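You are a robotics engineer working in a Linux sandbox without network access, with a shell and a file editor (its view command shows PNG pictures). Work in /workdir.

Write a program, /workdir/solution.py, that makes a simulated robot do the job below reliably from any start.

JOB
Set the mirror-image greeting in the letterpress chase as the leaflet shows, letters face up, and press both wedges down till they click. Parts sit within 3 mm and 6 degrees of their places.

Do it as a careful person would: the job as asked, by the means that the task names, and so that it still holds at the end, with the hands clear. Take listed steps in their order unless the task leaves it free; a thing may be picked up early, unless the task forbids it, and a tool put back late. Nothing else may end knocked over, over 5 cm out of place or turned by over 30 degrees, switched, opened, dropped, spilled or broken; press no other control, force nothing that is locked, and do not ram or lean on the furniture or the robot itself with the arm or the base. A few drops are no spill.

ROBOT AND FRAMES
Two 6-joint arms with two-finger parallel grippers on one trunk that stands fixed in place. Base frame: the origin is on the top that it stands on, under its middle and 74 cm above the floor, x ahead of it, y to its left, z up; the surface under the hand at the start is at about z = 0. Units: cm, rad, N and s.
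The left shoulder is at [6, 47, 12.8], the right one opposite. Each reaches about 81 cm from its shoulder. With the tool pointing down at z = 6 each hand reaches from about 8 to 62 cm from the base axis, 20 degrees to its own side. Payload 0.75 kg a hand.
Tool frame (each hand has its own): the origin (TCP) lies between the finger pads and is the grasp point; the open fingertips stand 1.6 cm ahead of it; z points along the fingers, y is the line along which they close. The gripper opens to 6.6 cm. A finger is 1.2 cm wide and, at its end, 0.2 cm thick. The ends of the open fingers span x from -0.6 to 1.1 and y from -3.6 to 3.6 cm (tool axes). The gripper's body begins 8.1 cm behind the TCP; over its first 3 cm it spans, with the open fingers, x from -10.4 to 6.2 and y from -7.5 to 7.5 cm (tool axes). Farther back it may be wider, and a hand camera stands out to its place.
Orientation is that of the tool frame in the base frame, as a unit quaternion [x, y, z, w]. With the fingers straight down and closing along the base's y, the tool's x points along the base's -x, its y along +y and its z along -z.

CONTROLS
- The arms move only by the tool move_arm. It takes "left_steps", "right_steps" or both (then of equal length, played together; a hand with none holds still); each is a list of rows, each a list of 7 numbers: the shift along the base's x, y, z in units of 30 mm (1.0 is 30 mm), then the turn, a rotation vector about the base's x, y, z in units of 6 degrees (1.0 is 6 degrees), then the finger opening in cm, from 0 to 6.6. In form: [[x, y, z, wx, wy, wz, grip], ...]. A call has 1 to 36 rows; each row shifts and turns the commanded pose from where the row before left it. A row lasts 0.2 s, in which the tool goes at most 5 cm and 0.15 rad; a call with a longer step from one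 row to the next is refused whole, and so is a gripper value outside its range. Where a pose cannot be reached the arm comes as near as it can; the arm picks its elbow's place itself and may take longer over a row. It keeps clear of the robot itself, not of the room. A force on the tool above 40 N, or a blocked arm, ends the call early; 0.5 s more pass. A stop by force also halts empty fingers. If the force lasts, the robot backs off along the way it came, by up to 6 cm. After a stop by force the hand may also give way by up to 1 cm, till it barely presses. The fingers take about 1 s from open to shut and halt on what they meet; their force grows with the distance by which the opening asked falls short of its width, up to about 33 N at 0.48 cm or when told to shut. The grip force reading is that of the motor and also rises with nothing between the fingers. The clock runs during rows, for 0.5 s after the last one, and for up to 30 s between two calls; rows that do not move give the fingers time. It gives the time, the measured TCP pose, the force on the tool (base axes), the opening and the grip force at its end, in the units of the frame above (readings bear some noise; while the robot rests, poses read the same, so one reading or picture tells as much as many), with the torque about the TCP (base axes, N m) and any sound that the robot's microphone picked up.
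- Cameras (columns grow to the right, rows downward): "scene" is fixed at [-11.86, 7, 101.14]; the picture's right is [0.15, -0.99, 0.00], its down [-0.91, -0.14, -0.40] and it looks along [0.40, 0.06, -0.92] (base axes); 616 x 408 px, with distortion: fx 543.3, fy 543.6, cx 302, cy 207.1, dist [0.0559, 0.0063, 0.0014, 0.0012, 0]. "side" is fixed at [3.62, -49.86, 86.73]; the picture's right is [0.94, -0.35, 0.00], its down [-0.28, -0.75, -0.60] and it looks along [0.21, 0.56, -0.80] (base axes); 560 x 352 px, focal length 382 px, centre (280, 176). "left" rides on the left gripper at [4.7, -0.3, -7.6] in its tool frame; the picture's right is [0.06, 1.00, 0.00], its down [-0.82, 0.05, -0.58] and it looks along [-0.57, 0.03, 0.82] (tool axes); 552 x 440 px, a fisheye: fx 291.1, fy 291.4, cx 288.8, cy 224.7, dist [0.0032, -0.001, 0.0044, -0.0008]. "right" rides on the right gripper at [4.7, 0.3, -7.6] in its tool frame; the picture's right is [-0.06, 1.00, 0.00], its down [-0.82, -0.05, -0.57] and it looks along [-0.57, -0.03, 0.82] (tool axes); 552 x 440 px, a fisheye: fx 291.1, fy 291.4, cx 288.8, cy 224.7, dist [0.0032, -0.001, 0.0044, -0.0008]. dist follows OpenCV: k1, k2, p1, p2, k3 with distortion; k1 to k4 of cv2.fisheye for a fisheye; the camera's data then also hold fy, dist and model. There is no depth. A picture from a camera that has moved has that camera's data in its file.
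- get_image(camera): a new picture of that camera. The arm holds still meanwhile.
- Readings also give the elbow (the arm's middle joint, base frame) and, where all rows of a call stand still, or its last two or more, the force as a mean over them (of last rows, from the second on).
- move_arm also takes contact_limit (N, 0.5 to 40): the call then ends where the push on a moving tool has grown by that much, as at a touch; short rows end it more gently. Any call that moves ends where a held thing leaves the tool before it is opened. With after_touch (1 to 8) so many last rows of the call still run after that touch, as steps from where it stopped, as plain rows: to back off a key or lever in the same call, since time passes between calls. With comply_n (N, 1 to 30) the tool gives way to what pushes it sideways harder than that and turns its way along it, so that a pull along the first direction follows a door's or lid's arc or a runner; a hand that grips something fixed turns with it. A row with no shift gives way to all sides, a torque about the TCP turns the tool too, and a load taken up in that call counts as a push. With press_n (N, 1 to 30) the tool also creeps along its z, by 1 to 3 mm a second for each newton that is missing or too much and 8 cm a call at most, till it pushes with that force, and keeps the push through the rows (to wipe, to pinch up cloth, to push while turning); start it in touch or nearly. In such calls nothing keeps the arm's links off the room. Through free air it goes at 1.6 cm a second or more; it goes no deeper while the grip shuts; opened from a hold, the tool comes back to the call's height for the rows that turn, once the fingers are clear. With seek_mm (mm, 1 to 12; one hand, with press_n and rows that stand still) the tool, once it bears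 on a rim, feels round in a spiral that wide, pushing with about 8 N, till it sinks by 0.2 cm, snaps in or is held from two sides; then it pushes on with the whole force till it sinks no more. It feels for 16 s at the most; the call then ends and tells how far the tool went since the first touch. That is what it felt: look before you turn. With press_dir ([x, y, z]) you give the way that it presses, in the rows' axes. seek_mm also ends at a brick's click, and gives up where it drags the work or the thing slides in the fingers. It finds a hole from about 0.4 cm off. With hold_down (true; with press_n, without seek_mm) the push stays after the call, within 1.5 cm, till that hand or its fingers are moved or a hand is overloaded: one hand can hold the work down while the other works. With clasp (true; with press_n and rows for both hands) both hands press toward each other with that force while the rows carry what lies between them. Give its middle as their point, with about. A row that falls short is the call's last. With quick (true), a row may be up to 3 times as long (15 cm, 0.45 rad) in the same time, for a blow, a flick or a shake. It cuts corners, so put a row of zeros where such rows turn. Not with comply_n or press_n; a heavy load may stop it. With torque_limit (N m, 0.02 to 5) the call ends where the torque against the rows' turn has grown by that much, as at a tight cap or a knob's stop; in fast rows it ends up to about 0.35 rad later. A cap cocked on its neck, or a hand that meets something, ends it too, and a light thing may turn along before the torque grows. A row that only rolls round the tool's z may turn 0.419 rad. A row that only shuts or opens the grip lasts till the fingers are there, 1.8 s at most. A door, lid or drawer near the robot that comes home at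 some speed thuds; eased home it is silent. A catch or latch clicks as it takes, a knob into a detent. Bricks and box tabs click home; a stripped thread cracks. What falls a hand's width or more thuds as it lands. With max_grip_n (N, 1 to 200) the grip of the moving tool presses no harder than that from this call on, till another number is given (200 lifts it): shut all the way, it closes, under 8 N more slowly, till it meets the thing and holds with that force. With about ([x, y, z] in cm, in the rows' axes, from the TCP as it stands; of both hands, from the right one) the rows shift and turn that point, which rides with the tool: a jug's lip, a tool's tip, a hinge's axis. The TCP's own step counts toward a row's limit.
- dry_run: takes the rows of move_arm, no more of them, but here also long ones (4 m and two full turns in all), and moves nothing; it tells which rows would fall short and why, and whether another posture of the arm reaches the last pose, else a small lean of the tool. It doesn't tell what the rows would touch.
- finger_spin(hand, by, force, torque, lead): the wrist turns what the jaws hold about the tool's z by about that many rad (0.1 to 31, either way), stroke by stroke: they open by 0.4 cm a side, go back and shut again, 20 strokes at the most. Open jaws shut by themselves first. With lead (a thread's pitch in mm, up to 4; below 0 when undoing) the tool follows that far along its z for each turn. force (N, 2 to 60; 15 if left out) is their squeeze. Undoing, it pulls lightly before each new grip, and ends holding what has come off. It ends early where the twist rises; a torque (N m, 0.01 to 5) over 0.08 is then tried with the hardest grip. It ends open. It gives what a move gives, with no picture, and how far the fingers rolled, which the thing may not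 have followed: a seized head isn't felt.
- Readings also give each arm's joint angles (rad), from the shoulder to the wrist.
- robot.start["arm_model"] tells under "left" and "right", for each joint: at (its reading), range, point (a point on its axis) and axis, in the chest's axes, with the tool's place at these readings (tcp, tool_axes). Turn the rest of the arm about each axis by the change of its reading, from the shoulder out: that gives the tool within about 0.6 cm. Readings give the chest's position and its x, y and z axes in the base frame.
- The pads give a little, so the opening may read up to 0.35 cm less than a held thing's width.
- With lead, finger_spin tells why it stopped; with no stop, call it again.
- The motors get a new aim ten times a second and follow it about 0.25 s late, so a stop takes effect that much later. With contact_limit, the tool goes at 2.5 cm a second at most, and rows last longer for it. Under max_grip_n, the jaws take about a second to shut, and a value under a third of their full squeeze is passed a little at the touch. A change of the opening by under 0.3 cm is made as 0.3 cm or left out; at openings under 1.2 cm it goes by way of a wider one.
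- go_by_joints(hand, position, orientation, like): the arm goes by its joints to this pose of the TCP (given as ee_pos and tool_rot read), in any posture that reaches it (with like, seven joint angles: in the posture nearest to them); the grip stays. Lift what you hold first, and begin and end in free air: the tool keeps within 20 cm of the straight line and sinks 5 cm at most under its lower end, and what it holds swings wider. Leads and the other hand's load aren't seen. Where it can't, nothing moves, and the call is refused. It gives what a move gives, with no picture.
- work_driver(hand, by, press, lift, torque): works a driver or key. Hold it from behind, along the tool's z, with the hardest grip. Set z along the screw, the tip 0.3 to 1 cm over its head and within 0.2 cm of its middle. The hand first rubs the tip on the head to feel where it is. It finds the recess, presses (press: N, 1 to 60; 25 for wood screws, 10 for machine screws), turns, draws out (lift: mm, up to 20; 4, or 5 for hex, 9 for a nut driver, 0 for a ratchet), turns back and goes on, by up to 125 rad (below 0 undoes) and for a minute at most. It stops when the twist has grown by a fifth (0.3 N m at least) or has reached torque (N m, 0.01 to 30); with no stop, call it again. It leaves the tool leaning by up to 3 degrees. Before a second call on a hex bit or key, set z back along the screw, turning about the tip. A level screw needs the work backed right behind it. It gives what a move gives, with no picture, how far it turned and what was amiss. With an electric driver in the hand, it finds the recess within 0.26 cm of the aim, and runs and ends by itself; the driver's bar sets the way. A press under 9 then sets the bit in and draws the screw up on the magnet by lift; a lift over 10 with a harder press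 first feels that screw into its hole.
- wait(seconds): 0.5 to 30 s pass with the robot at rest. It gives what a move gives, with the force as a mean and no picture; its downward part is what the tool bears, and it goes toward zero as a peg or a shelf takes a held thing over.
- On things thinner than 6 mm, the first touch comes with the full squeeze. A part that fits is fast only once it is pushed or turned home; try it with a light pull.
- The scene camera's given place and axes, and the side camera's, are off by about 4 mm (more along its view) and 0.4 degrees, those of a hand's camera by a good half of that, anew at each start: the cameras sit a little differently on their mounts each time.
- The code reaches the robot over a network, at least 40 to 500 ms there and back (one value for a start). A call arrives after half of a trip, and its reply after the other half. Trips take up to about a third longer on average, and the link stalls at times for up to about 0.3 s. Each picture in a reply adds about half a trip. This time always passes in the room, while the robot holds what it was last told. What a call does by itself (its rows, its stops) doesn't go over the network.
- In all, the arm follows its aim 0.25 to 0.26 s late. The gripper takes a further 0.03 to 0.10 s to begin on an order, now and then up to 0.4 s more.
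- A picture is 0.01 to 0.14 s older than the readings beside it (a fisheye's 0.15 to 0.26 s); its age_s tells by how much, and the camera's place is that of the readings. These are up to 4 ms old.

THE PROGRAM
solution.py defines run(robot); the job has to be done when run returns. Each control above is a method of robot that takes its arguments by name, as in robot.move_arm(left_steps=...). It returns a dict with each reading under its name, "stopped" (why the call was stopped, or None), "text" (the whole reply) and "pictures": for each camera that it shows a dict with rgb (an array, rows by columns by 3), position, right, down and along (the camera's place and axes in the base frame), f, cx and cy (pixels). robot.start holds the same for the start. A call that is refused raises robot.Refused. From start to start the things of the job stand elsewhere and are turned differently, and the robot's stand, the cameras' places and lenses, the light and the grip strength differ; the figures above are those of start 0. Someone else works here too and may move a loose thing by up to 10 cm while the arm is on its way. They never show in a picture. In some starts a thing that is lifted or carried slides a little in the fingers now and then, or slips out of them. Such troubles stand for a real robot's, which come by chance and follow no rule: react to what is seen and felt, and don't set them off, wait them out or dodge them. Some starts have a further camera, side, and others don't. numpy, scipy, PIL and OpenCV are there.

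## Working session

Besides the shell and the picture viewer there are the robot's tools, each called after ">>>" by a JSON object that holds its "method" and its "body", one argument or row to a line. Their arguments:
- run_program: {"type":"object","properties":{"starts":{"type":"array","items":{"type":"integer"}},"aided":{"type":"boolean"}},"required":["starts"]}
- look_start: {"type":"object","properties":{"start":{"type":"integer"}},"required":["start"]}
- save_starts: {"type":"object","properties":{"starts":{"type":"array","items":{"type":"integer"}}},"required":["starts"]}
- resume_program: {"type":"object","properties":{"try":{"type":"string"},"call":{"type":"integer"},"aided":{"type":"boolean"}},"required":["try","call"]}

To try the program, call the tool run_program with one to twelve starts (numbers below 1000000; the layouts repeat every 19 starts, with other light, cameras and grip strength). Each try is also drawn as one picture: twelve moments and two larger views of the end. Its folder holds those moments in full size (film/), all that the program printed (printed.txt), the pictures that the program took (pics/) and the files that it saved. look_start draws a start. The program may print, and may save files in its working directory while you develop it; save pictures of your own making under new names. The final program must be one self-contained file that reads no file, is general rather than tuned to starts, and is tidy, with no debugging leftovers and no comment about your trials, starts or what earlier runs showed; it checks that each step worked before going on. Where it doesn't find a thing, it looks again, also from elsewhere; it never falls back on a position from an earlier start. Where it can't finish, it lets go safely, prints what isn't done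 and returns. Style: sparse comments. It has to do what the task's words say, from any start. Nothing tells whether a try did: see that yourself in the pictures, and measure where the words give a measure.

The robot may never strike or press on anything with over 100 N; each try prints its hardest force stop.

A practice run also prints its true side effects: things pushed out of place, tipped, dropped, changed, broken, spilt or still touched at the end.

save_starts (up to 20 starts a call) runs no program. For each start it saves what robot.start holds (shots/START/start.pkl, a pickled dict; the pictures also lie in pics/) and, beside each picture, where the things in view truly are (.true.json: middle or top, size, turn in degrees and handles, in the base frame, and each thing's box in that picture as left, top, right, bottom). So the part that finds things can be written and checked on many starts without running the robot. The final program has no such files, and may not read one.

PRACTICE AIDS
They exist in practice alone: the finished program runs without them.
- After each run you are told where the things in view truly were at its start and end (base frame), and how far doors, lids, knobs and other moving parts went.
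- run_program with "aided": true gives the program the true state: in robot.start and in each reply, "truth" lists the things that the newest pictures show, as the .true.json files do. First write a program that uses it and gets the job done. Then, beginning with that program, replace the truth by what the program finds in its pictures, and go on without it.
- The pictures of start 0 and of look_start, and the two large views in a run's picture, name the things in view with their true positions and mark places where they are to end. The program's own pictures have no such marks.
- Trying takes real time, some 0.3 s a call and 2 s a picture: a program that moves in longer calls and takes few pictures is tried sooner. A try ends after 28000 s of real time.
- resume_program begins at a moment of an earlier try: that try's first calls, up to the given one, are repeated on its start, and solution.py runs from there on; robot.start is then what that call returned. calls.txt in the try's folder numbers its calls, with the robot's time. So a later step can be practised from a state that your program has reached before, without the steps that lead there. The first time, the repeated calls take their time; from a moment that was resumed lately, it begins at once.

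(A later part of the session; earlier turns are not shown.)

```bash
cd /workdir && cat src/arm.py src/world.py
```

```text
# ---------------------------------------------------------------- the arms

MOVING_JOINTS = [0, 1, 3, 4, 5, 6]
JOINT_ERRORS = np.array([1.0, 0.8, 0.8, 2.5, 2.5, 3.5]) * DEG
JOINT_FRICTION = np.array([2.3, 12, 6.5, 1.3, 2.5, 2.2]) * 1e-3
PLAY = np.array([0.08, 0.08, 0.08, 0.3 * DEG, 0.3 * DEG, 0.3 * DEG])
MOUNT_ERRORS = np.array([0.25, 0.2, 0.3, 0.25 * DEG, 0.25 * DEG, 0.25 * DEG])
TIP = pose((0.44, 0, 1.56))
OPEN = 6.6
ROW_UNITS = np.array([3, 3, 3, 6 * DEG, 6 * DEG, 6 * DEG])


def tool_at(tip, yaw, lean=0.0):
    """Tool pose with the fingertips at tip, closing along the y of yaw, and leant about that line."""
    return pose(tip, Z * yaw) @ pose(w=Y * (np.pi + lean)) @ inv(TIP)


def tip_of(T):
    return (T @ TIP)[..., :3, 3]


def closing_yaw(T):
    return np.arctan2(-T[..., 0, 1], T[..., 1, 1])


def shifted(T, by):
    return pose(by) @ T


def raised(T, height):
    """The tool pose T with its fingertips no lower than height."""
    T = np.array(T)
    T[..., 2, 3] += np.maximum(height - tip_of(T)[..., 2], 0)
    return T


def difference(a, b):
    return np.r_[a[:3, 3] - b[:3, 3], rotvec(a[:3, :3] @ b[:3, :3].T)]


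def read_pose(reply, side):
    T = pose(reply[side + "_ee_pos"])
    T[:3, :3] = Rotation.from_quat(reply[side + "_tool_rot"]).as_matrix()
    return T


class Joints(Frame):
    """The tool where the readings put it once each joint's constant error is added."""

    def __init__(self, flt, parent, start, side):
        model = start["arm_model"][side]
        chest = from_axes(start["chest position"], np.transpose(start["chest axes"]))
        self.home = np.array(model["at"])[MOVING_JOINTS]
        self.pivots = apply(chest, model["point"])[MOVING_JOINTS]
        self.axes = unit(np.array(model["axis"]) @ chest[:3, :3].T)[MOVING_JOINTS]
        self.rest = chest @ from_axes(model["tcp"], np.transpose(model["tool_axes"]))
        self.error, self.q, self.reading = np.zeros(6), self.home, self.rest
        super().__init__(flt, parent, self.rest, JOINT_ERRORS)

    def forward(self, q):
        T, screws = np.eye(4), []
        for pivot, axis, angle in zip(self.pivots, self.axes, q - self.home):
            screws.append(np.r_[np.cross(apply(T, pivot), T[:3, :3] @ axis), T[:3, :3] @ axis])
            turn = pose(w=axis * angle)
            turn[:3, 3] = pivot - turn[:3, :3] @ pivot
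            T = T @ turn
        return T @ self.rest, np.array(screws).T

    def solve(self, goal, q, tilt=20, free=1.0):
        weight = np.array([1, 1, 1, tilt, tilt, 20])
        for _ in range(30):
            T, J = self.forward(q)
            miss = difference(goal, T) * weight
            if norm(miss) < 1e-3:
                break
            J[:3] += np.cross(J[3:].T, T[:3, 3]).T
            J *= weight[:, None] * free
            step = np.linalg.solve(J.T @ J + 0.3 * np.eye(6), J.T @ miss)
            q = q + step / max(1, np.abs(step).max() / 0.4)
        return q

    def nudge(self, step):
        self.error = self.error + step
        self.T = self.forward(self.q + self.error)[0] @ inv(self.forward(self.q)[0]) @ self.reading

    def own_twist(self):
        return self.forward(self.q + self.error)[1]


class Arm:
    def __init__(self, robot, flt, side):
        self.robot, self.side = robot, side
        self.base = Frame(flt, sd=[0.4, 0.4, 0.4, 0.002, 0.002, 0.002])
        self.joints = Joints(flt, self.base, robot.start, side)
        self.tool = Frame(flt, self.joints, sd=PLAY)
        self.command = read_pose(robot.start, side)
        self.mount = inv(self.command) @ camera_pose(robot.start["pictures"][side])
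        self.camera = Frame(flt, self.tool, self.mount, MOUNT_ERRORS)
        self.fingers = Fingers(flt, self.tool)
        self.shoulder, elbow, _, wrist = self.joints.pivots[1:5]
        self.links = norm(elbow - self.shoulder), norm(wrist - elbow), norm(self.joints.rest[:3, 3] - wrist)
        self.outward = np.sign(self.shoulder[1])
        self.grip, self.held, self.sag, self.clicks = OPEN, None, np.zeros(6), 0
        self.take(robot.start)

    def take(self, reply):
        self.reply, self.width = reply, reply[self.side + "_grip_width"]
        self.clicks += bool(re.search("heard:.*(snap|click)", reply.get("text", "")))
        self.locate(read_pose(reply, self.side), np.array(reply[self.side + "_joint angles"])[MOVING_JOINTS])

    def locate(self, reading, q):
        joints = self.joints
        q = joints.solve(reading, q)
        keep = np.exp(-norm(q - joints.q) / 0.25)
        self.tool.loosen(PLAY * np.sqrt(1 - keep ** 2), keep)
        self.tool.T = pose(self.tool.T[:3, 3] * keep, rotvec(self.tool.T) * keep)
        joints.q, joints.reading = q, reading
        joints.nudge(0)

    @property
    def T(self):
        return self.tool.world()

    def wrist(self, T):
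        return T[..., :3, 3] - self.links[2] * T[..., :3, 2] - self.shoulder

    def heading(self, T):
        wrist = self.wrist(T)
        return np.arctan2(wrist[..., 1], wrist[..., 0])

    def roll(self, T):
        return wrap(closing_yaw(T) - self.heading(T))

    def strain(self, T):
        """Cost of poses: stretched out, rolled far, or with the elbow swung out beside the robot."""
        upper, fore, _ = self.links
        wrist, roll = self.wrist(T), np.abs(self.roll(T))
        flat, d = norm(wrist[..., :2]), norm(wrist)
        bend = np.arccos(np.clip((upper ** 2 + d ** 2 - fore ** 2) / (2 * upper * d), -1, 1))
        elbow = upper * np.cos(np.arctan2(wrist[..., 2], flat) + bend) * wrist[..., 1] / flat * self.outward
        cost = 0.15 * np.maximum(d - 53, 0) ** 2 + 6 * np.maximum(elbow - 1.2, 0) ** 2 + 0.1 * roll
        cost += np.maximum(roll / DEG - 150, 0) ** 2 / 50
        return cost + 1e3 * ((d < 14) | (d > upper + fore - 1.5) | (roll > 167 * DEG))

    def angles_for(self, T):
        """The joint readings at which the tool is truly at T."""
        joints = self.joints
        q = joints.q.copy()
        q[0] -= self.outward * (self.heading(T) - self.heading(joints.reading))
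        q[5] += self.outward * (self.roll(T) - self.roll(joints.reading))
        return joints.solve(inv(self.base.T) @ T @ inv(self.tool.T), q) - joints.error

    def path(self, a, b, count=None, pace=4.0):
        """Poses along the straight line from a to b, rolling the way that the wrist can."""
        yaws = [self.heading(T) + self.roll(T) for T in (a, b)]
        rests = [rot(-Z * yaw) @ T[:3, :3] for yaw, T in zip(yaws, (a, b))]
        tilt, turn, shift = rotvec(rests[1] @ rests[0].T), yaws[1] - yaws[0], b[:3, 3] - a[:3, 3]
        count = count or int(max(norm(shift) / pace, (abs(turn) + norm(tilt)) / 0.14)) + 1
        poses = np.array([pose(a[:3, 3] + shift * s, Z * (yaws[0] + turn * s)) @ pose(w=tilt * s)
                          for s in np.linspace(0, 1, count + 1)])
        poses[:, :3, :3] = poses[:, :3, :3] @ rests[0]
        return poses

    def rows(self, poses):
        return [[*map(float, difference(b, a) / ROW_UNITS), self.grip] for a, b in zip(poses, poses[1:])]

    def can_follow(self, poses):
        goals = [self.command] + [self.joints.forward(self.angles_for(T))[0] for T in poses]
        rows = [row for a, b in zip(goals, goals[1:]) for row in self.rows(self.path(a, b, 3))]
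        try:
            return "would fall short" not in self.robot.dry_run(**{self.side + "_steps": rows})["text"]
        except self.robot.Refused:
            return True

    def anchor(self):
        """Command the pose that is read, so that the steps from here on add up to known aims."""
        names = "_ee_pos", "_tool_rot", "_joint angles"
        position, orientation, like = ([float(x) for x in self.reply[self.side + name]] for name in names)
        self.command = read_pose(self.reply, self.side)
        with contextlib.suppress(self.robot.Refused):
            self.take(self.robot.go_by_joints(hand=self.side, position=position, orientation=orientation, like=like))

    def send(self, aims, rest=1, **options):
        """Pass through the aims, each given as joint angles. True unless the move was cut short."""
        rows = []
        for q in aims:
            start, self.command = self.command, self.joints.forward(q)[0]
            rows += self.rows(self.path(start, self.command, pace=4.8))
        rows += [[0.0] * 6 + [self.grip]] * rest
        for i in range(0, len(rows), 36):
            self.take(self.robot.move_arm(**{self.side + "_steps": rows[i:i + 36]}, **options))
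            done = not self.reply["stopped"] and "out of reach" not in self.reply["text"]
            if not done or "press_n" in options:
                self.anchor()
                break
        return done

    def go(self, T, grip=None, pace=3.5, touching=False, **options):
        """One straight move to T, allowing for the joints' sag and friction."""
        self.grip = self.grip if grip is None else float(np.clip(grip, 0, OPEN))
        joints = self.joints
        start, goal = joints.q, self.angles_for(T)
        end = joints.forward(goal)[0]
        if abs(goal - start)[1] < 0.004 and abs(goal - start).max() < 0.03:
            end = joints.forward(joints.solve(end, start, 3, np.arange(6) != 1))[0]
        angles = [start]
        for step in self.path(joints.reading, end, pace=pace)[1:]:
            angles.append(joints.solve(step, angles[-1]))
        ways = np.clip(np.diff(angles, axis=0) / 1e-3, -1, 1)
        aims = angles + self.sag + JOINT_FRICTION * np.r_[ways[:1], ways]
        done = self.send(aims[int(len(aims) < 3):], **options)
        if done and not touching:
            lag, moved = aims[-1] - joints.q, joints.q - start
            sliding = (moved * ways[-1] > 1e-3) & (np.abs(ways[-1]) == 1)
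            sag = np.where(sliding, lag - JOINT_FRICTION * ways[-1], lag + np.clip(self.sag - lag, -JOINT_FRICTION, JOINT_FRICTION))
            self.sag = self.sag + (sag - self.sag) * (0.9 if norm(moved) > 0.2 else 0.6)
        return done

    def miss(self, T):
        off = np.abs(difference(T @ TIP, self.T @ TIP))
        return max(norm(off[:2]), off[2] / 1.5, 5 * norm(off[3:]))

    def excess(self, T):
        return tip_of(self.T)[2] - tip_of(T)[2]

    def settle(self, T, tolerance):
        """Repeat the move until the fingertips are within tolerance of where T puts them; false if kept from it."""
        sag = self.sag
        for blocked in (0.9, 0.5, 0.5):
            if self.miss(T) > tolerance and not self.go(T, pace=1.3) or self.excess(T) > blocked:
                break
        else:
            if self.miss(T) < tolerance + 0.25:
                return True
        self.sag = sag
        self.relax()
        return False

    def relax(self):
        """Aim where the arm is, so that it no longer pushes."""
        self.send([self.joints.q + self.sag])

    def set_grip(self, width):
        self.grip = float(np.clip(width, 0, OPEN))
        self.send([], 1 + int(abs(width - self.width) / 1.6))


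# ---------------------------------------------------------------- keeping track of things

WORKPLACE = (0, -42), (66, 54)
SURE_OF_LUGS = 600
IN_HAND = [0.2, 0.08, 0.2, 2 * DEG, 4 * DEG, 2 * DEG]


class World:
    """What is known of the chase, the parts and the arms, kept up to date from pictures."""

    def __init__(self, robot):
        self.robot, self.filter = robot, Filter()
        self.arms = [Arm(robot, self.filter, side) for side in ("left", "right")]
        self.chase = Chase(self.filter)
        self.parts = {name: Part(self.filter, name) for name in (*GLYPHS, *BARS, *WEDGES)}
        self.spots, self.report, self.lug_votes = [], {}, 0.0

    def bodies(self):
        return [b for b in (self.chase, *self.parts.values()) if b.known]

    def in_chase(self):
        return [p for p in self.parts.values() if p.known and p.parent is self.chase]

    def picture(self, camera):
        return View(self.robot.get_image(camera=camera)["pictures"][camera])

    def look(self, arm, *wanted):
        """Bring all that shows up to date, and search for the wanted bodies if they have moved. True if they show."""
        view = self.view = self.picture(arm.side)
        arm.locate(view.T @ inv(arm.mount), arm.joints.q)
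        view.T = arm.camera.world()
        arm.fingers.open_to(arm.width, arm.held is None and arm.width > 1)
        for body in self.bodies():
            body.loosen(self.drift(body) * view.inside(view.project(body.world()[:3, 3]), -40))
        self.track(view, arm)
        for body in wanted:
            if body.known and self.report[body][1] < 0.7:
                self.recover(view, arm, body)
        for part in self.in_chase():
            if part not in wanted and self.seen(self.chase) and self.report[part][0] >= 20 and self.report[part][1] < 0.65:
                self.recover(view, arm, part)
            missing = self.seen(self.chase) and self.report[part][0] >= 20 and self.report[part][1] < 0.45
            part.missed = 0 if self.seen(part) else part.missed + missing
        if self.seen(self.chase) and self.lug_votes < SURE_OF_LUGS:
            self.turn_chase(view, arm)
        self.detect(view, arm)
        return all(map(self.seen, wanted))

    def drift(self, body):
        if body.parent not in (None, self.chase):
            return np.array([0.04, 0.02, 0.04, 0.5 * DEG, 1 * DEG, 0.5 * DEG])
        return level(0.03, 0.1) if body is self.chase else level(0.03, 0.5)

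    def track(self, view, arm):
        """Fit from where things are expected, and from where their colours suggest; leave out what fits ill."""
        bodies, saved = self.bodies() + [arm.fingers], self.filter.save()
        fits = []
        for guess in [0] + align(view, arm.camera, bodies):
            P, self.report = fit(view, arm.camera, bodies, guess)
            doubtful = [b for b in self.bodies() if self.doubt(b)]
            if doubtful:
                self.filter.restore(saved)
                P, self.report = fit(view, arm.camera, bodies, guess, doubtful)
            found = sum(count * share for count, share in self.report.values())
            fits.append((found * (0.95 if fits else 1), P, self.report, self.filter.save()))
            self.filter.restore(saved)
        _, self.filter.P, self.report, saved = max(fits, key=first)
        self.filter.restore(saved)

    def seen(self, body):
        expected, share = self.report.get(body, (0, 0))
        return body.known and expected >= 10 and share >= 0.55

    def doubt(self, body):
        return self.report[body][0] >= 10 and not self.seen(body)

    def refit(self, view, arm, body, T, sd):
        """Fit one body afresh from the pose T, and keep that if more of its edges are found than before."""
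        saved, before = self.filter.save(), (self.filter.P.copy(), self.report)
        best = self.report.get(body, (0, 0))[1] + 0.05 if body.known else 0
        body.reset(body.parent, inv(body.parent.world()) @ T if body.parent else T, sd)
        body.known = True
        bodies = self.bodies() + [arm.fingers]
        muted = [b for b in bodies if b is not body and b.parent is not body]
        self.filter.P, self.report = fit(view, arm.camera, bodies, 0, muted, (6, 4, 2))
        if self.seen(body) and self.report[body][1] > best:
            return True
        self.filter.restore(saved)
        self.filter.P, self.report = before
        return False

    def recover(self, view, arm, body):
        """Search round a body that does not show well where it was thought to be."""
        T = body.world()
        depth = view.render([b for b in self.bodies() if body not in (b, b.parent)] + [arm.fingers])[0]
        if body is self.chase:
            searches, sd = [flat_steps(12, 1, span(40, 5) * DEG), flat_steps(1, 0.25, span(5, 1) * DEG)], level(0.5, 2)
        elif body is arm.held:
            pivot = inv(T) @ arm.T @ TIP
            slides = poses_of(grid(span(0.9, 0.15), [0], span(0.6, 0.15), [0], span(24, 4) * DEG, [0]))
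            searches, sd = [pivot @ slides @ inv(pivot)], IN_HAND
        else:
            searches, sd = [flat_steps(1.2, 0.15, span(24, 4) * DEG)], level(0.3, 5)
        if self.refit(view, arm, body, T, sd) and self.report[body][1] > 0.7:
            return
        for steps in searches:
            score, T = view.search(body, T, steps, depth)
        if score > 0.5:
            self.refit(view, arm, body, T, sd)

    def lose(self, part):
        part.reset(None, part.world(), 0)
        part.known, part.missed = False, 0
        self.spots.insert(0, part.T[:3, 3])

    def turn_chase(self, view, arm):
        """The lugs tell which way round the chase lies."""
        chase, others = self.chase, self.bodies()[1:] + [arm.fingers]
        poses, shown = [chase.T, chase.T @ pose(w=Z * np.pi)], []
        for chase.T in poses:
            shown.append(view.render([chase] + others)[1])
        lugs = [(a == IRON) & (b == STEEL) for a, b in (shown, shown[::-1])]
        bed = (shown[0] == STEEL) & (shown[1] == STEEL)
        if bed.any():
            dark = (view.light < 0.62 * np.median(view.light[bed])) - 0.5
            self.lug_votes += dark[lugs[0]].sum() - dark[lugs[1]].sum()
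        chase.T, self.lug_votes = poses[int(self.lug_votes < 0)], abs(self.lug_votes)

    def detect(self, view, arm):
        """Name the patches that no known part explains, and note the rest as spots to look at."""
        depth, material = view.render(self.bodies() + [arm.fingers])
        for outline, mask, whole in view.blobs(material):
            spot = view.ground(outline.mean(0), 1.2)
            if norm(spot - view.eye) > 36:
                continue
            found = self.identify(view, outline, mask, depth) if whole else None
            if found:
                part, T = found
                self.refit(view, arm, part, T, level(1.5, 8))
            self.note(spot)

    def note(self, spot):
        if (spot[:2] > WORKPLACE[0]).all() and (spot[:2] < WORKPLACE[1]).all() and all(norm(spot - s) > 3 for s in self.spots):
            self.spots.append(spot)
        self.spots = [s for s in self.spots if not any(p.known and p.distance(s) < 1.3 for p in self.parts.values())]

    def identify(self, view, outline, mask, depth):
        loose = [p for p in self.parts.values() if not p.known or p.parent is None and not self.seen(p)]
        orange = view.looks[ORANGE][mask].mean() > 0.6
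        names = WEDGES if orange else ("first long bar", "short bar", "A")
        share, T, like = max(((*view.overlay(self.parts[n], outline, 0), self.parts[n]) for n in names), key=first)
        if share < 0.72:
            return None
        if like.material != WOOD:
            twins = [p for p in loose if (p.size == like.size).all() and share > 0.8]
            twins = [p for p in twins if not p.known or norm(p.T[:3, 3] - T[:3, 3]) < 12]
            return (min(twins, key=lambda p: p.known), T) if twins else None
        steps = flat_steps(0.2, 0.2, np.arange(0, 360, 10) * DEG)
        rough = sorted(((*view.search(self.parts[n], T, steps, depth), self.parts[n]) for n in GLYPHS), key=first)
        steps = flat_steps(0.16, 0.08, span(6, 3) * DEG)
        fine = sorted(((*view.search(p, T, steps, depth), p) for _, T, p in rough[-4:]), key=first)
        score, T, part = fine[-1]
        T = max((score, T), view.search(part, T @ pose(w=Z * np.pi), steps, depth), key=first)[1]
        return (part, T) if score > 0.6 and score > fine[-2][0] + 0.08 and part in loose else None
```

```bash
cd /workdir && cat src/plan.py src/devtail.py; cut -c1-200 src/glyphs.py | head -30
```

```text
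# ---------------------------------------------------------------- finding things and getting about

ROOM = np.arange(-20.0, 90), np.arange(-80.0, 80)
HAND = np.array([[-10.4, 3, -8.1], [-10.4, -3, -8.1], [-12.5, 0, -12], [6.2, 3, -8.1], [6.2, -3, -8.1],
                 [2, 7.5, -8.1], [2, -7.5, -8.1], [-4, 7.5, -8.1], [-4, -7.5, -8.1], [0, 0, 1.6]])
TRAVEL = 6.2


class Stuck(Exception):
    pass


class Scout(World):
    """Moves the hands about clear of the room, and looks for things."""

    def __init__(self, robot):
        super().__init__(robot)
        self.room = np.full([len(axis) for axis in ROOM], -20, np.float32)
        self.clutter, self.parked = np.zeros(self.room.shape, bool), set()

    def intrusion(self, points):
        """How far the points lie within what stands round the free part of the table."""
        return sample(self.room, points[..., 1::-1] - [ROOM[1][0], ROOM[0][0]])

    def cost(self, arm, T):
        hand = HAND @ np.swapaxes(T[..., :3, :3], -1, -2) + T[..., None, :3, 3]
        return arm.strain(T) + 0.7 * np.maximum(self.intrusion(hand).max(-1) + 1.5, 0) ** 2

    def make_way(self, arm):
        for other in self.arms:
            if other is not arm and other not in self.parked:
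                self.park(other)

    def travel(self, arm, goal, grip=None):
        self.make_way(arm)
        return self.fly(arm, goal, grip)

    def fly(self, arm, goal, grip):
        """Lift, then go to goal; round by a point in the open if the straight way is tight."""
        self.parked.discard(arm)
        height = min(TRAVEL, tip_of(goal)[2])
        if tip_of(arm.T)[2] < height - 0.8:
            arm.go(raised(arm.T, height), pace=2)
        start, direct = arm.T, arm.path(arm.T, goal, 8)
        bearable = self.cost(arm, direct[[0, -1]]).max() + 1.5
        ways = [(self.cost(arm, direct).max(), [goal])]
        if ways[0][0] > bearable:
            for T, (x, y) in itertools.product(direct[::2], grid([22, 30, 38], arm.outward * np.array([2, 14, 26]))):
                via = shifted(T, [x - T[0, 3], y - T[1, 3], 0])
                worst = self.cost(arm, np.r_[arm.path(start, via, 5), arm.path(via, goal, 5)]).max()
                ways.append((max(worst, bearable) + 0.01 * norm(via[:3, 3] - T[:3, 3]), [via, goal]))
        return all(arm.go(T, grip) for T in min(ways, key=first)[1])

    def park(self, arm):
        tip = (31, 40, 19) if arm.outward > 0 else (23, -33, 25)
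        self.fly(arm, tool_at(tip, -arm.outward * 20 * DEG), OPEN)
        self.parked.add(arm)

    def viewpoint(self, arm, point, height, roll=None):
        """The cost and the pose of a good view of a point."""
        back = unit((arm.shoulder - point) * [1, 1, 0])
        poses = np.array([tool_at([*(point + back * d)[:2], height], yaw, lean) for d in range(-8, 21, 4)
                          for yaw in np.arange(0, 360, 20) * DEG for lean in span(20, 20) * DEG])
        cameras = poses @ arm.mount
        ray = np.einsum("nji,nj->ni", cameras[:, :3, :3], point - cameras[:, :3, 3])
        aside = ray[:, :2] / np.maximum(ray[:, 2:], 1) - [0, -0.35]
        turn = arm.roll(poses) - (arm.roll(arm.T) if roll is None else roll)
        cost = self.cost(arm, poses) + norm(aside * [2.5, 7]) ** 2 + 0.15 * norm(ray)
        cost += np.abs(turn) * (0.3 if roll is None else 3) + 8 * (1 + poses[:, 2, 2])
        return cost.min(), poses[cost.argmin()]

    def inspect(self, point, *wanted, height=12, arm=None, roll=None):
        views = [(*self.viewpoint(a, point, height, roll), a) for a in ([arm] if arm else self.arms)]
        cost, T, arm = min(views, key=lambda v: v[0] + 4 * (v[2] in self.parked))
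        if cost > 60:
            return False
        self.travel(arm, T, None if arm.held else OPEN)
        return self.look(arm, *wanted)

    def overview(self):
        """Clear the scene camera's view; note the chase, the loose things and what stands round them."""
        for arm in self.arms:
            self.park(arm)
        view = self.picture("scene")
        depth = np.full(view.light.shape, 1e3, np.float32)
        score, T = view.search(self.chase, pose((32, 3, 0)), flat_steps(28, 1.3, np.arange(0, 180, 10) * DEG), depth)
        score, T = view.search(self.chase, T, flat_steps(1.2, 0.3, span(9, 1.5) * DEG), depth)
        if not self.chase.known or self.chase.distance(T[:3, 3]) > -4:
            self.chase.reset(None, T, level(1.2, 2.5))
            self.chase.known, self.lug_votes = True, 0.0
        for view in (view, View(self.robot.start["pictures"]["scene"])):
            self.map_room(view)
            for outline, _, _ in view.blobs(view.render([self.chase])[1]):
                self.note(view.ground(outline.mean(0), 1.2))

    def map_room(self, view):
        """Large patches that are neither table nor robot are things to keep clear of."""
        cells = grid(*ROOM, [0]).reshape(*self.room.shape, 3)
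        uv = view.project(cells)
        vivid = np.hypot(view.warmth - 0.2, 2 * view.hue) > 0.33
        odd = sample(np.maximum(view.looks[STEEL], vivid), uv) > 0.5
        self.clutter |= odd & view.inside(uv) & (self.chase.distance(cells) > 2) & (cells[..., 0] > 8)
        patches = ndimage.binary_opening(self.clutter, disc(2))
        large = ndimage.binary_opening(ndimage.binary_closing(patches, disc(2)), disc(4))
        fringe = ndimage.binary_opening(ndimage.binary_closing(self.clutter, disc(1)), disc(2))
        large = ndimage.binary_dilation(large, disc(1), iterations=12, mask=fringe | large)
        blocked = large | ndimage.binary_closing(large, disc(4)) | (norm(cells) < 3.5)
        self.room = np.float32(ndimage.distance_transform_edt(blocked) - ndimage.distance_transform_edt(~blocked))

    def calibrate(self, arm):
        for height, roll in ((17, 0), (14, 80), (12, -60)):
            self.inspect(self.chase.T[:3, 3], self.chase, height=height, arm=arm, roll=roll * DEG * arm.outward)
        self.map_room(self.picture("scene"))

    def find(self, parts):
        """Look at the unexplained spots, then all over the table, until the parts are known."""
        sweep = [p for p in grid(np.arange(16, 56, 16), np.arange(-24, 46, 16), [1.2]) if self.intrusion(p) < 0]
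        for height, roll, further in ((11, None, []), (14, None, []), (17, None, sweep), (8, 1.5, [])):
            visited = []
            while not all(p.known for p in parts):
                active = min(self.arms, key=lambda a: a in self.parked)
                spots = [s for s in self.spots + further if self.intrusion(s) < 2 and all(norm(s - v) > 2 for v in visited)]
                if not spots or len(visited) > 30:
                    break
                visited.append(min(spots, key=lambda s: norm(s - tip_of(active.T)) + 100 * (s[1] * active.outward < -6)))
                self.inspect(visited[-1], height=height, roll=roll)
            else:
                return
            self.overview()
        raise Stuck("could not find: " + ", ".join(p.name for p in parts if not p.known))


# ======== development wrapper
import time as _time, pickle as _pickle, traceback as _tb, functools as _ft
np.set_printoptions(suppress=True, precision=2, linewidth=200)
_S = dict(n=0, pic=0, truth={}, log=None, job=None, t=0, rec=[])
def _abbr(n): return {'first long bar':'b1','second long bar':'b2','short bar':'b3','long wedge':'w1','short wedge':'w2','heart':'he','flower':'fl','chase':'ch','fingers':'fi'}.get(n,n)
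def _log(*a):
    _S['log'].write(' '.join(str(x) for x in a) + '\n'); _S['log'].flush()
def _v(x, f='%.2f'): return '(' + ' '.join(f % a for a in x) + ')'
class _Robot:
    def __init__(s, r): s._r = r; s.start = r.start; s.Refused = r.Refused
    def __getattr__(s, name):
        f = getattr(s._r, name)
        def call(**k):
            r = f(**k); _S['n'] += 1
            _S['t'] = r.get('time_s', _S['t'])
            if name == 'get_image': _S['picture'] = r['pictures'][k['camera']]
            if r.get('truth'): _S['truth'] = r['truth']
            odd = [x for x in r['text'].split('\n') if 'joints allow a turn' not in x and not x.startswith(('left_', 'right_', 'chest', 'time', 'truth', 'hardest', 'stops so', 'left joints', 'right joints', 'every row'))] if name != 'get_image' else []
            if odd: _log('   #%d %s says: %s' % (_S['n'], name, ' | '.join(odd)[:400]))
            return r
        return call
def _true(b):
    best = None
    for t in _S['truth']:
        n = t['name'].replace('type letter ', '').replace(' block', '').replace('letterpress ', '').replace(' ornament', '').replace(' spacing', '').replace(' locking', '')
        n = n.upper() if len(n) == 1 else n
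        if n == b.name or n == 'long bar' and 'long bar' in b.name:
            T = pose((*t['centre'][:2], t['foot_top_z'][0]), Z * (t['yaw'] + (90 if n == 'short wedge' else 0)) * DEG)
            if best is None or norm(T[:3, 3] - b.world()[:3, 3]) < norm(best[0][:3, 3] - b.world()[:3, 3]): best = T, t
    return best
def _rel(j, p):
    T = inv(j.chase.T) @ p.world(); H = PLACES[p.name]
    o = '%s est%s y%.1f t%.1f' % (_abbr(p.name), _v((T - H)[:3, 3]), wrap(yaw_of(T) - yaw_of(H), p.period) / DEG, np.arccos(min(1, T[2, 2])) / DEG)
    a, c = _true(p), _true(j.chase)
    if a and c:
        T = inv(c[0]) @ a[0]; o += ' true%s y%.0f t%.0f' % (_v((T - H)[:3, 3]), wrap(yaw_of(T) - yaw_of(H), p.period) / DEG, a[1]['tilt'])
    return o
def _overlay(w, a, s=1.5):
    v = w.view; e = v.edges(w.bodies() + [a.fingers]); off, good = v.match(e, 2)
    im = cv2.resize(((v.image[..., ::-1].clip(0, 2) / 2) ** .75 * 255).astype(np.uint8), None, fx=s, fy=s, interpolation=cv2.INTER_CUBIC)
    for u, o, g, b in zip(e['uv'], off, good, e['bold'] | e['relief']):
        if b: cv2.circle(im, tuple(np.round((u + .5) * s - .5).astype(int)), 1, (0, 255, 0) if g > .3 and abs(o) < 1.3 else (0, 0, 255) if g <= .3 else (255, 0, 255), -1)
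    cv2.putText(im, str(_S['n']), (5, 25), 0, .8, (0, 255, 255), 2)
    return im
def _wrap(cls, name, after=None, before=None):
    f = getattr(cls, name, None)
    if f is None: return
    @_ft.wraps(f)
    def g(self, *a, **k):
        c = before(self, *a, **k) if before else None
        r = f(self, *a, **k)
        if after: after(self, r, c, *a, **k)
        return r
    setattr(cls, name, g)
def _looked(w, r, before, arm, *a, **k):
    now = set(w.bodies()); p = arm.held or _S.get('part')
    o = '  #%d look %s' % (_S['n'], arm.side[0]) + ''.join(' %s:%d/%.2f' % (_abbr(b.name), *v) for b, v in w.report.items() if b is p or v[0] >= 12 and (v[1] < .65 or b is w.chase))
    if now - before: o += ' +' + ','.join(_abbr(b.name) for b in now - before)
    if before - now: o += ' LOST ' + ','.join(_abbr(b.name) for b in before - now)
    if p and p.known:
        if w.chase.distance(p.world()[:3, 3]) < 0: o += ' ' + _rel(w, p)
        if arm.held or w.chase.distance(p.world()[:3, 3]) > 0: o += ' tip-in-part' + _v(apply(inv(p.world()), tip_of(arm.T))) + ' lean%.1f' % (lean_of(inv(p.world()) @ arm.T) / DEG)
    _pickle.dump(dict(_S['snap'], after=_state(w), picture=_S['picture'], truth=_S['truth']), open('s%04d.pkl' % _S['n'], 'wb'))
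    _log(o + ('' if r else ' UNSEEN')); cv2.imwrite('v%04d.jpg' % _S['n'], _overlay(w, arm), [1, 85])
def _went(arm, r, c, T, *a, **k):
    d = difference(arm.T @ TIP, T @ TIP)
    if _S.get('part') and _S['job'].chase.known: d[:3] = d[:3] @ _S['job'].chase.T[:3, :3]
    _log('  #%d go %s %s miss%s %s w%.2f F%s' % (_S['n'], arm.side[0], _v(tip_of(T), '%.1f'), _v(d[:3]), _v(d[3:] / DEG, '%.1f'), arm.width, _v(arm.reply[arm.side + '_contact_force'], '%.0f')))
def _step(name):
    def f(j, *a, **k):
        o = []
        if name in ('set', 'press'): _pickle.dump(dict(_state(j), room=j.room), open('c%04d.pkl' % _S['n'], 'wb'))
        for x in a:
            if isinstance(x, Part): _S['part'] = x; o.append(_abbr(x.name))
            elif isinstance(x, Arm): o.append(x.side)
            elif isinstance(x, np.ndarray) and x.shape == (4, 4): o.append(_v(x[:3, 3], '%.1f') + ('lean%.0f yaw%.0f' % (lean_of(x) / DEG, closing_yaw(x) / DEG) if x[2, 2] < 0 else ''))
            elif isinstance(x, np.ndarray): o.append(_v(x, '%.1f'))
            elif isinstance(x, list): o.append(len(x))
            elif isinstance(x, str): o.append(x)
        _S['step'] = name
        _log('#%d t%.0f %s' % (_S['n'], _S['t'], name.upper()), *o)
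    return f
def _state(j):
    fr = j.filter.frames; idx = {id(f): i for i, f in enumerate(fr)}
    return dict(P=j.filter.P.copy(), frames=[{k: idx.get(id(v)) if k == 'parent' else np.copy(v) if isinstance(v, np.ndarray) else v for k, v in vars(f).items() if k in ('parent', 'T', 'known', 'error', 'q', 'reading')} for f in fr],
                arms=[dict(width=a.width, grip=a.grip, command=a.command, sag=a.sag, held=a.held.name if a.held else None, parked=a in j.parked) for a in j.arms], lug_votes=j.lug_votes, spots=list(j.spots), clicked=set(j.clicked), n=_S['n'])
def _restore(j, s):
    fr = j.filter.frames; j.filter.P = s['P'].copy()
    for f, d in zip(fr, s['frames']): vars(f).update({k: (None if v is None else fr[v]) if k == 'parent' else np.copy(v) if isinstance(v, np.ndarray) else v for k, v in d.items()})
    j.parked = {a for a, d in zip(j.arms, s['arms']) if d['parked']}
    for a, d in zip(j.arms, s['arms']): a.width, a.grip, a.command, a.sag, a.held = d['width'], d['grip'], d['command'], d['sag'], j.parts.get(d['held'])
    j.lug_votes, j.spots, j.clicked = s['lug_votes'], list(s['spots']), set(s['clicked'])
def _before(w, arm, *wanted):
    _S['snap'] = dict(before=_state(w), side=arm.side, wanted=[b.name for b in wanted], step=_S.get('step'), part=getattr(_S.get('part'), 'name', None)); return set(w.bodies())
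_wrap(World, 'look', _looked, _before)
_wrap(Arm, 'go', _went)
_wrap(Arm, 'send', lambda a, r, c, rows, *x, **k: _S['rec'].append((_S['n'], a.side, a.joints.solve(a.command, a.joints.q), a.joints.q, np.r_[a.reply[a.side + '_contact_force'], a.reply[a.side + '_ft_torque']], tip_of(a.T), len(rows), a.held is not None, _S.get('step'))))
_wrap(Arm, 'set_grip', lambda arm, r, c, w: _log('  #%d grip %.1f -> %.2f f%.0f' % (_S['n'], w, arm.width, arm.reply[arm.side + '_gripper_force'])))
_wrap(Job, 'plans', lambda j, r, c, *a, **k: _log('  plans', [(round(float(p[0]), 1), p[1].side[0], 'in' if p[3] else 'relay') for p in r[:3]]))
for _n in ('overview', 'set', 'confirm', 'abandon', 'lose', 'pick', 'insert', 'put_down', 'release', 'shove', 'press', 'park', 'inspect', 'right', 'check', 'extract', 'nudge', 'seat'): _wrap(Job, _n, None, _step(_n))
_wrap(Job, '__init__', lambda j, *a: _S.update(job=j))
_run = run
def run(robot):
    _S.update(log=open('log.txt', 'w'), n=0, rec=[], part=None, truth={}); t0 = _time.time()
    _pickle.dump(robot.start, open('start.pkl', 'wb'))
    try: _run(_Robot(robot))
    except Exception: _log(_tb.format_exc()); print(_tb.format_exc()[-600:])
    j = _S['job']; _pickle.dump(_S['rec'], open('rec.pkl', 'wb'))
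    for p in j.parts.values():
        if p.known: _log('END', _rel(j, p))
    print('calls %d sim %.0f real %.0f cpu %.0f' % (_S['n'], _S['t'], _time.time() - t0, _time.process_time()))
GLYPHS = {
    "K": (2.71,
          "-99,135 -107,123 -104,107 -68,83 -33,45 -27,30 -33,7 -101,-93 -122,-108 -123,-127 -112,-133 -56,-134 "
          "12,-38 26,-29 34,-39 33,-80 13,-108 10,-127 23,-136 94,-137 118,-133 124,-124 124,-110 120,-103 "
          "100,-93 98,-83 98,51 101,82 125,110 124,128 113,134 24,134 13,118 13,109 19,95 35,78 33,53 26,45 "
          "-25,95 -26,120 -31,133"),
    "N": (2.48,
          "108,130 45,131 32,125 -33,25 -53,4 -60,13 -61,94 -36,113 -36,124 -41,130 -101,128 -110,122 -110,111 "
          "-89,89 -89,-117 -82,-127 -67,-127 -57,-120 5,-20 42,31 51,18 52,-88 49,-98 29,-111 27,-121 37,-129 "
          "99,-129 111,-123 109,-110 94,-104 85,-92 85,91 92,103 109,113"),
    "A": (2.37,
          "17,133 -16,132 -26,123 -87,-86 -108,-116 -100,-131 -47,-137 -20,-133 -15,-114 -28,-90 -22,-70 "
          "-13,-59 43,-57 53,-68 57,-94 39,-117 46,-133 91,-137 103,-129 105,-115 83,-84 29,108 / 19,31 29,-1 "
          "19,-13 1,-14 -5,-7 -1,18 7,29"),
    "H": (2.62,
          "-114,128 -120,112 -101,97 -96,87 -97,-90 -120,-111 -118,-125 -108,-130 -14,-129 -8,-121 -9,-109 "
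          "-26,-97 -32,-87 -30,-32 -17,-23 13,-23 30,-31 33,-77 29,-94 9,-109 11,-126 18,-131 114,-128 120,-112 "
          "101,-97 96,-87 97,90 120,111 118,125 108,130 14,129 8,121 9,109 26,97 32,87 30,32 17,23 -13,23 "
          "-30,31 -33,77 -29,94 -9,109 -11,126 -18,131"),
    "T": (2.0,
          "-82,130 -88,120 -89,58 -83,51 -68,56 -63,81 -51,93 -43,95 -31,89 -27,77 -27,-90 -49,-107 -52,-123 "
          "-43,-133 45,-133 52,-123 51,-111 27,-90 29,87 38,93 51,93 63,81 68,56 83,51 90,67 87,125 80,130"),
    "heart": (2.72,
          "-76,129 -93,121 -106,108 -121,83 -124,59 -119,31 -93,-12 -23,-86 -4,-116 2,-118 23,-86 76,-32 110,12 "
          "123,52 121,83 102,112 74,129 42,127 1,93 -42,127"),
    "U": (2.24,
          "93,130 19,132 4,124 5,107 21,97 23,88 26,-21 19,-65 13,-76 -1,-88 -24,-88 -36,-83 -52,-55 -53,77 "
          "-47,96 -32,106 -29,124 -33,129 -77,131 -99,125 -100,109 -85,95 -81,81 -76,-72 -60,-107 -41,-127 "
          "-7,-134 34,-129 59,-110 72,-88 78,-65 80,84 85,96 101,114"),
    "O": (2.12,
```

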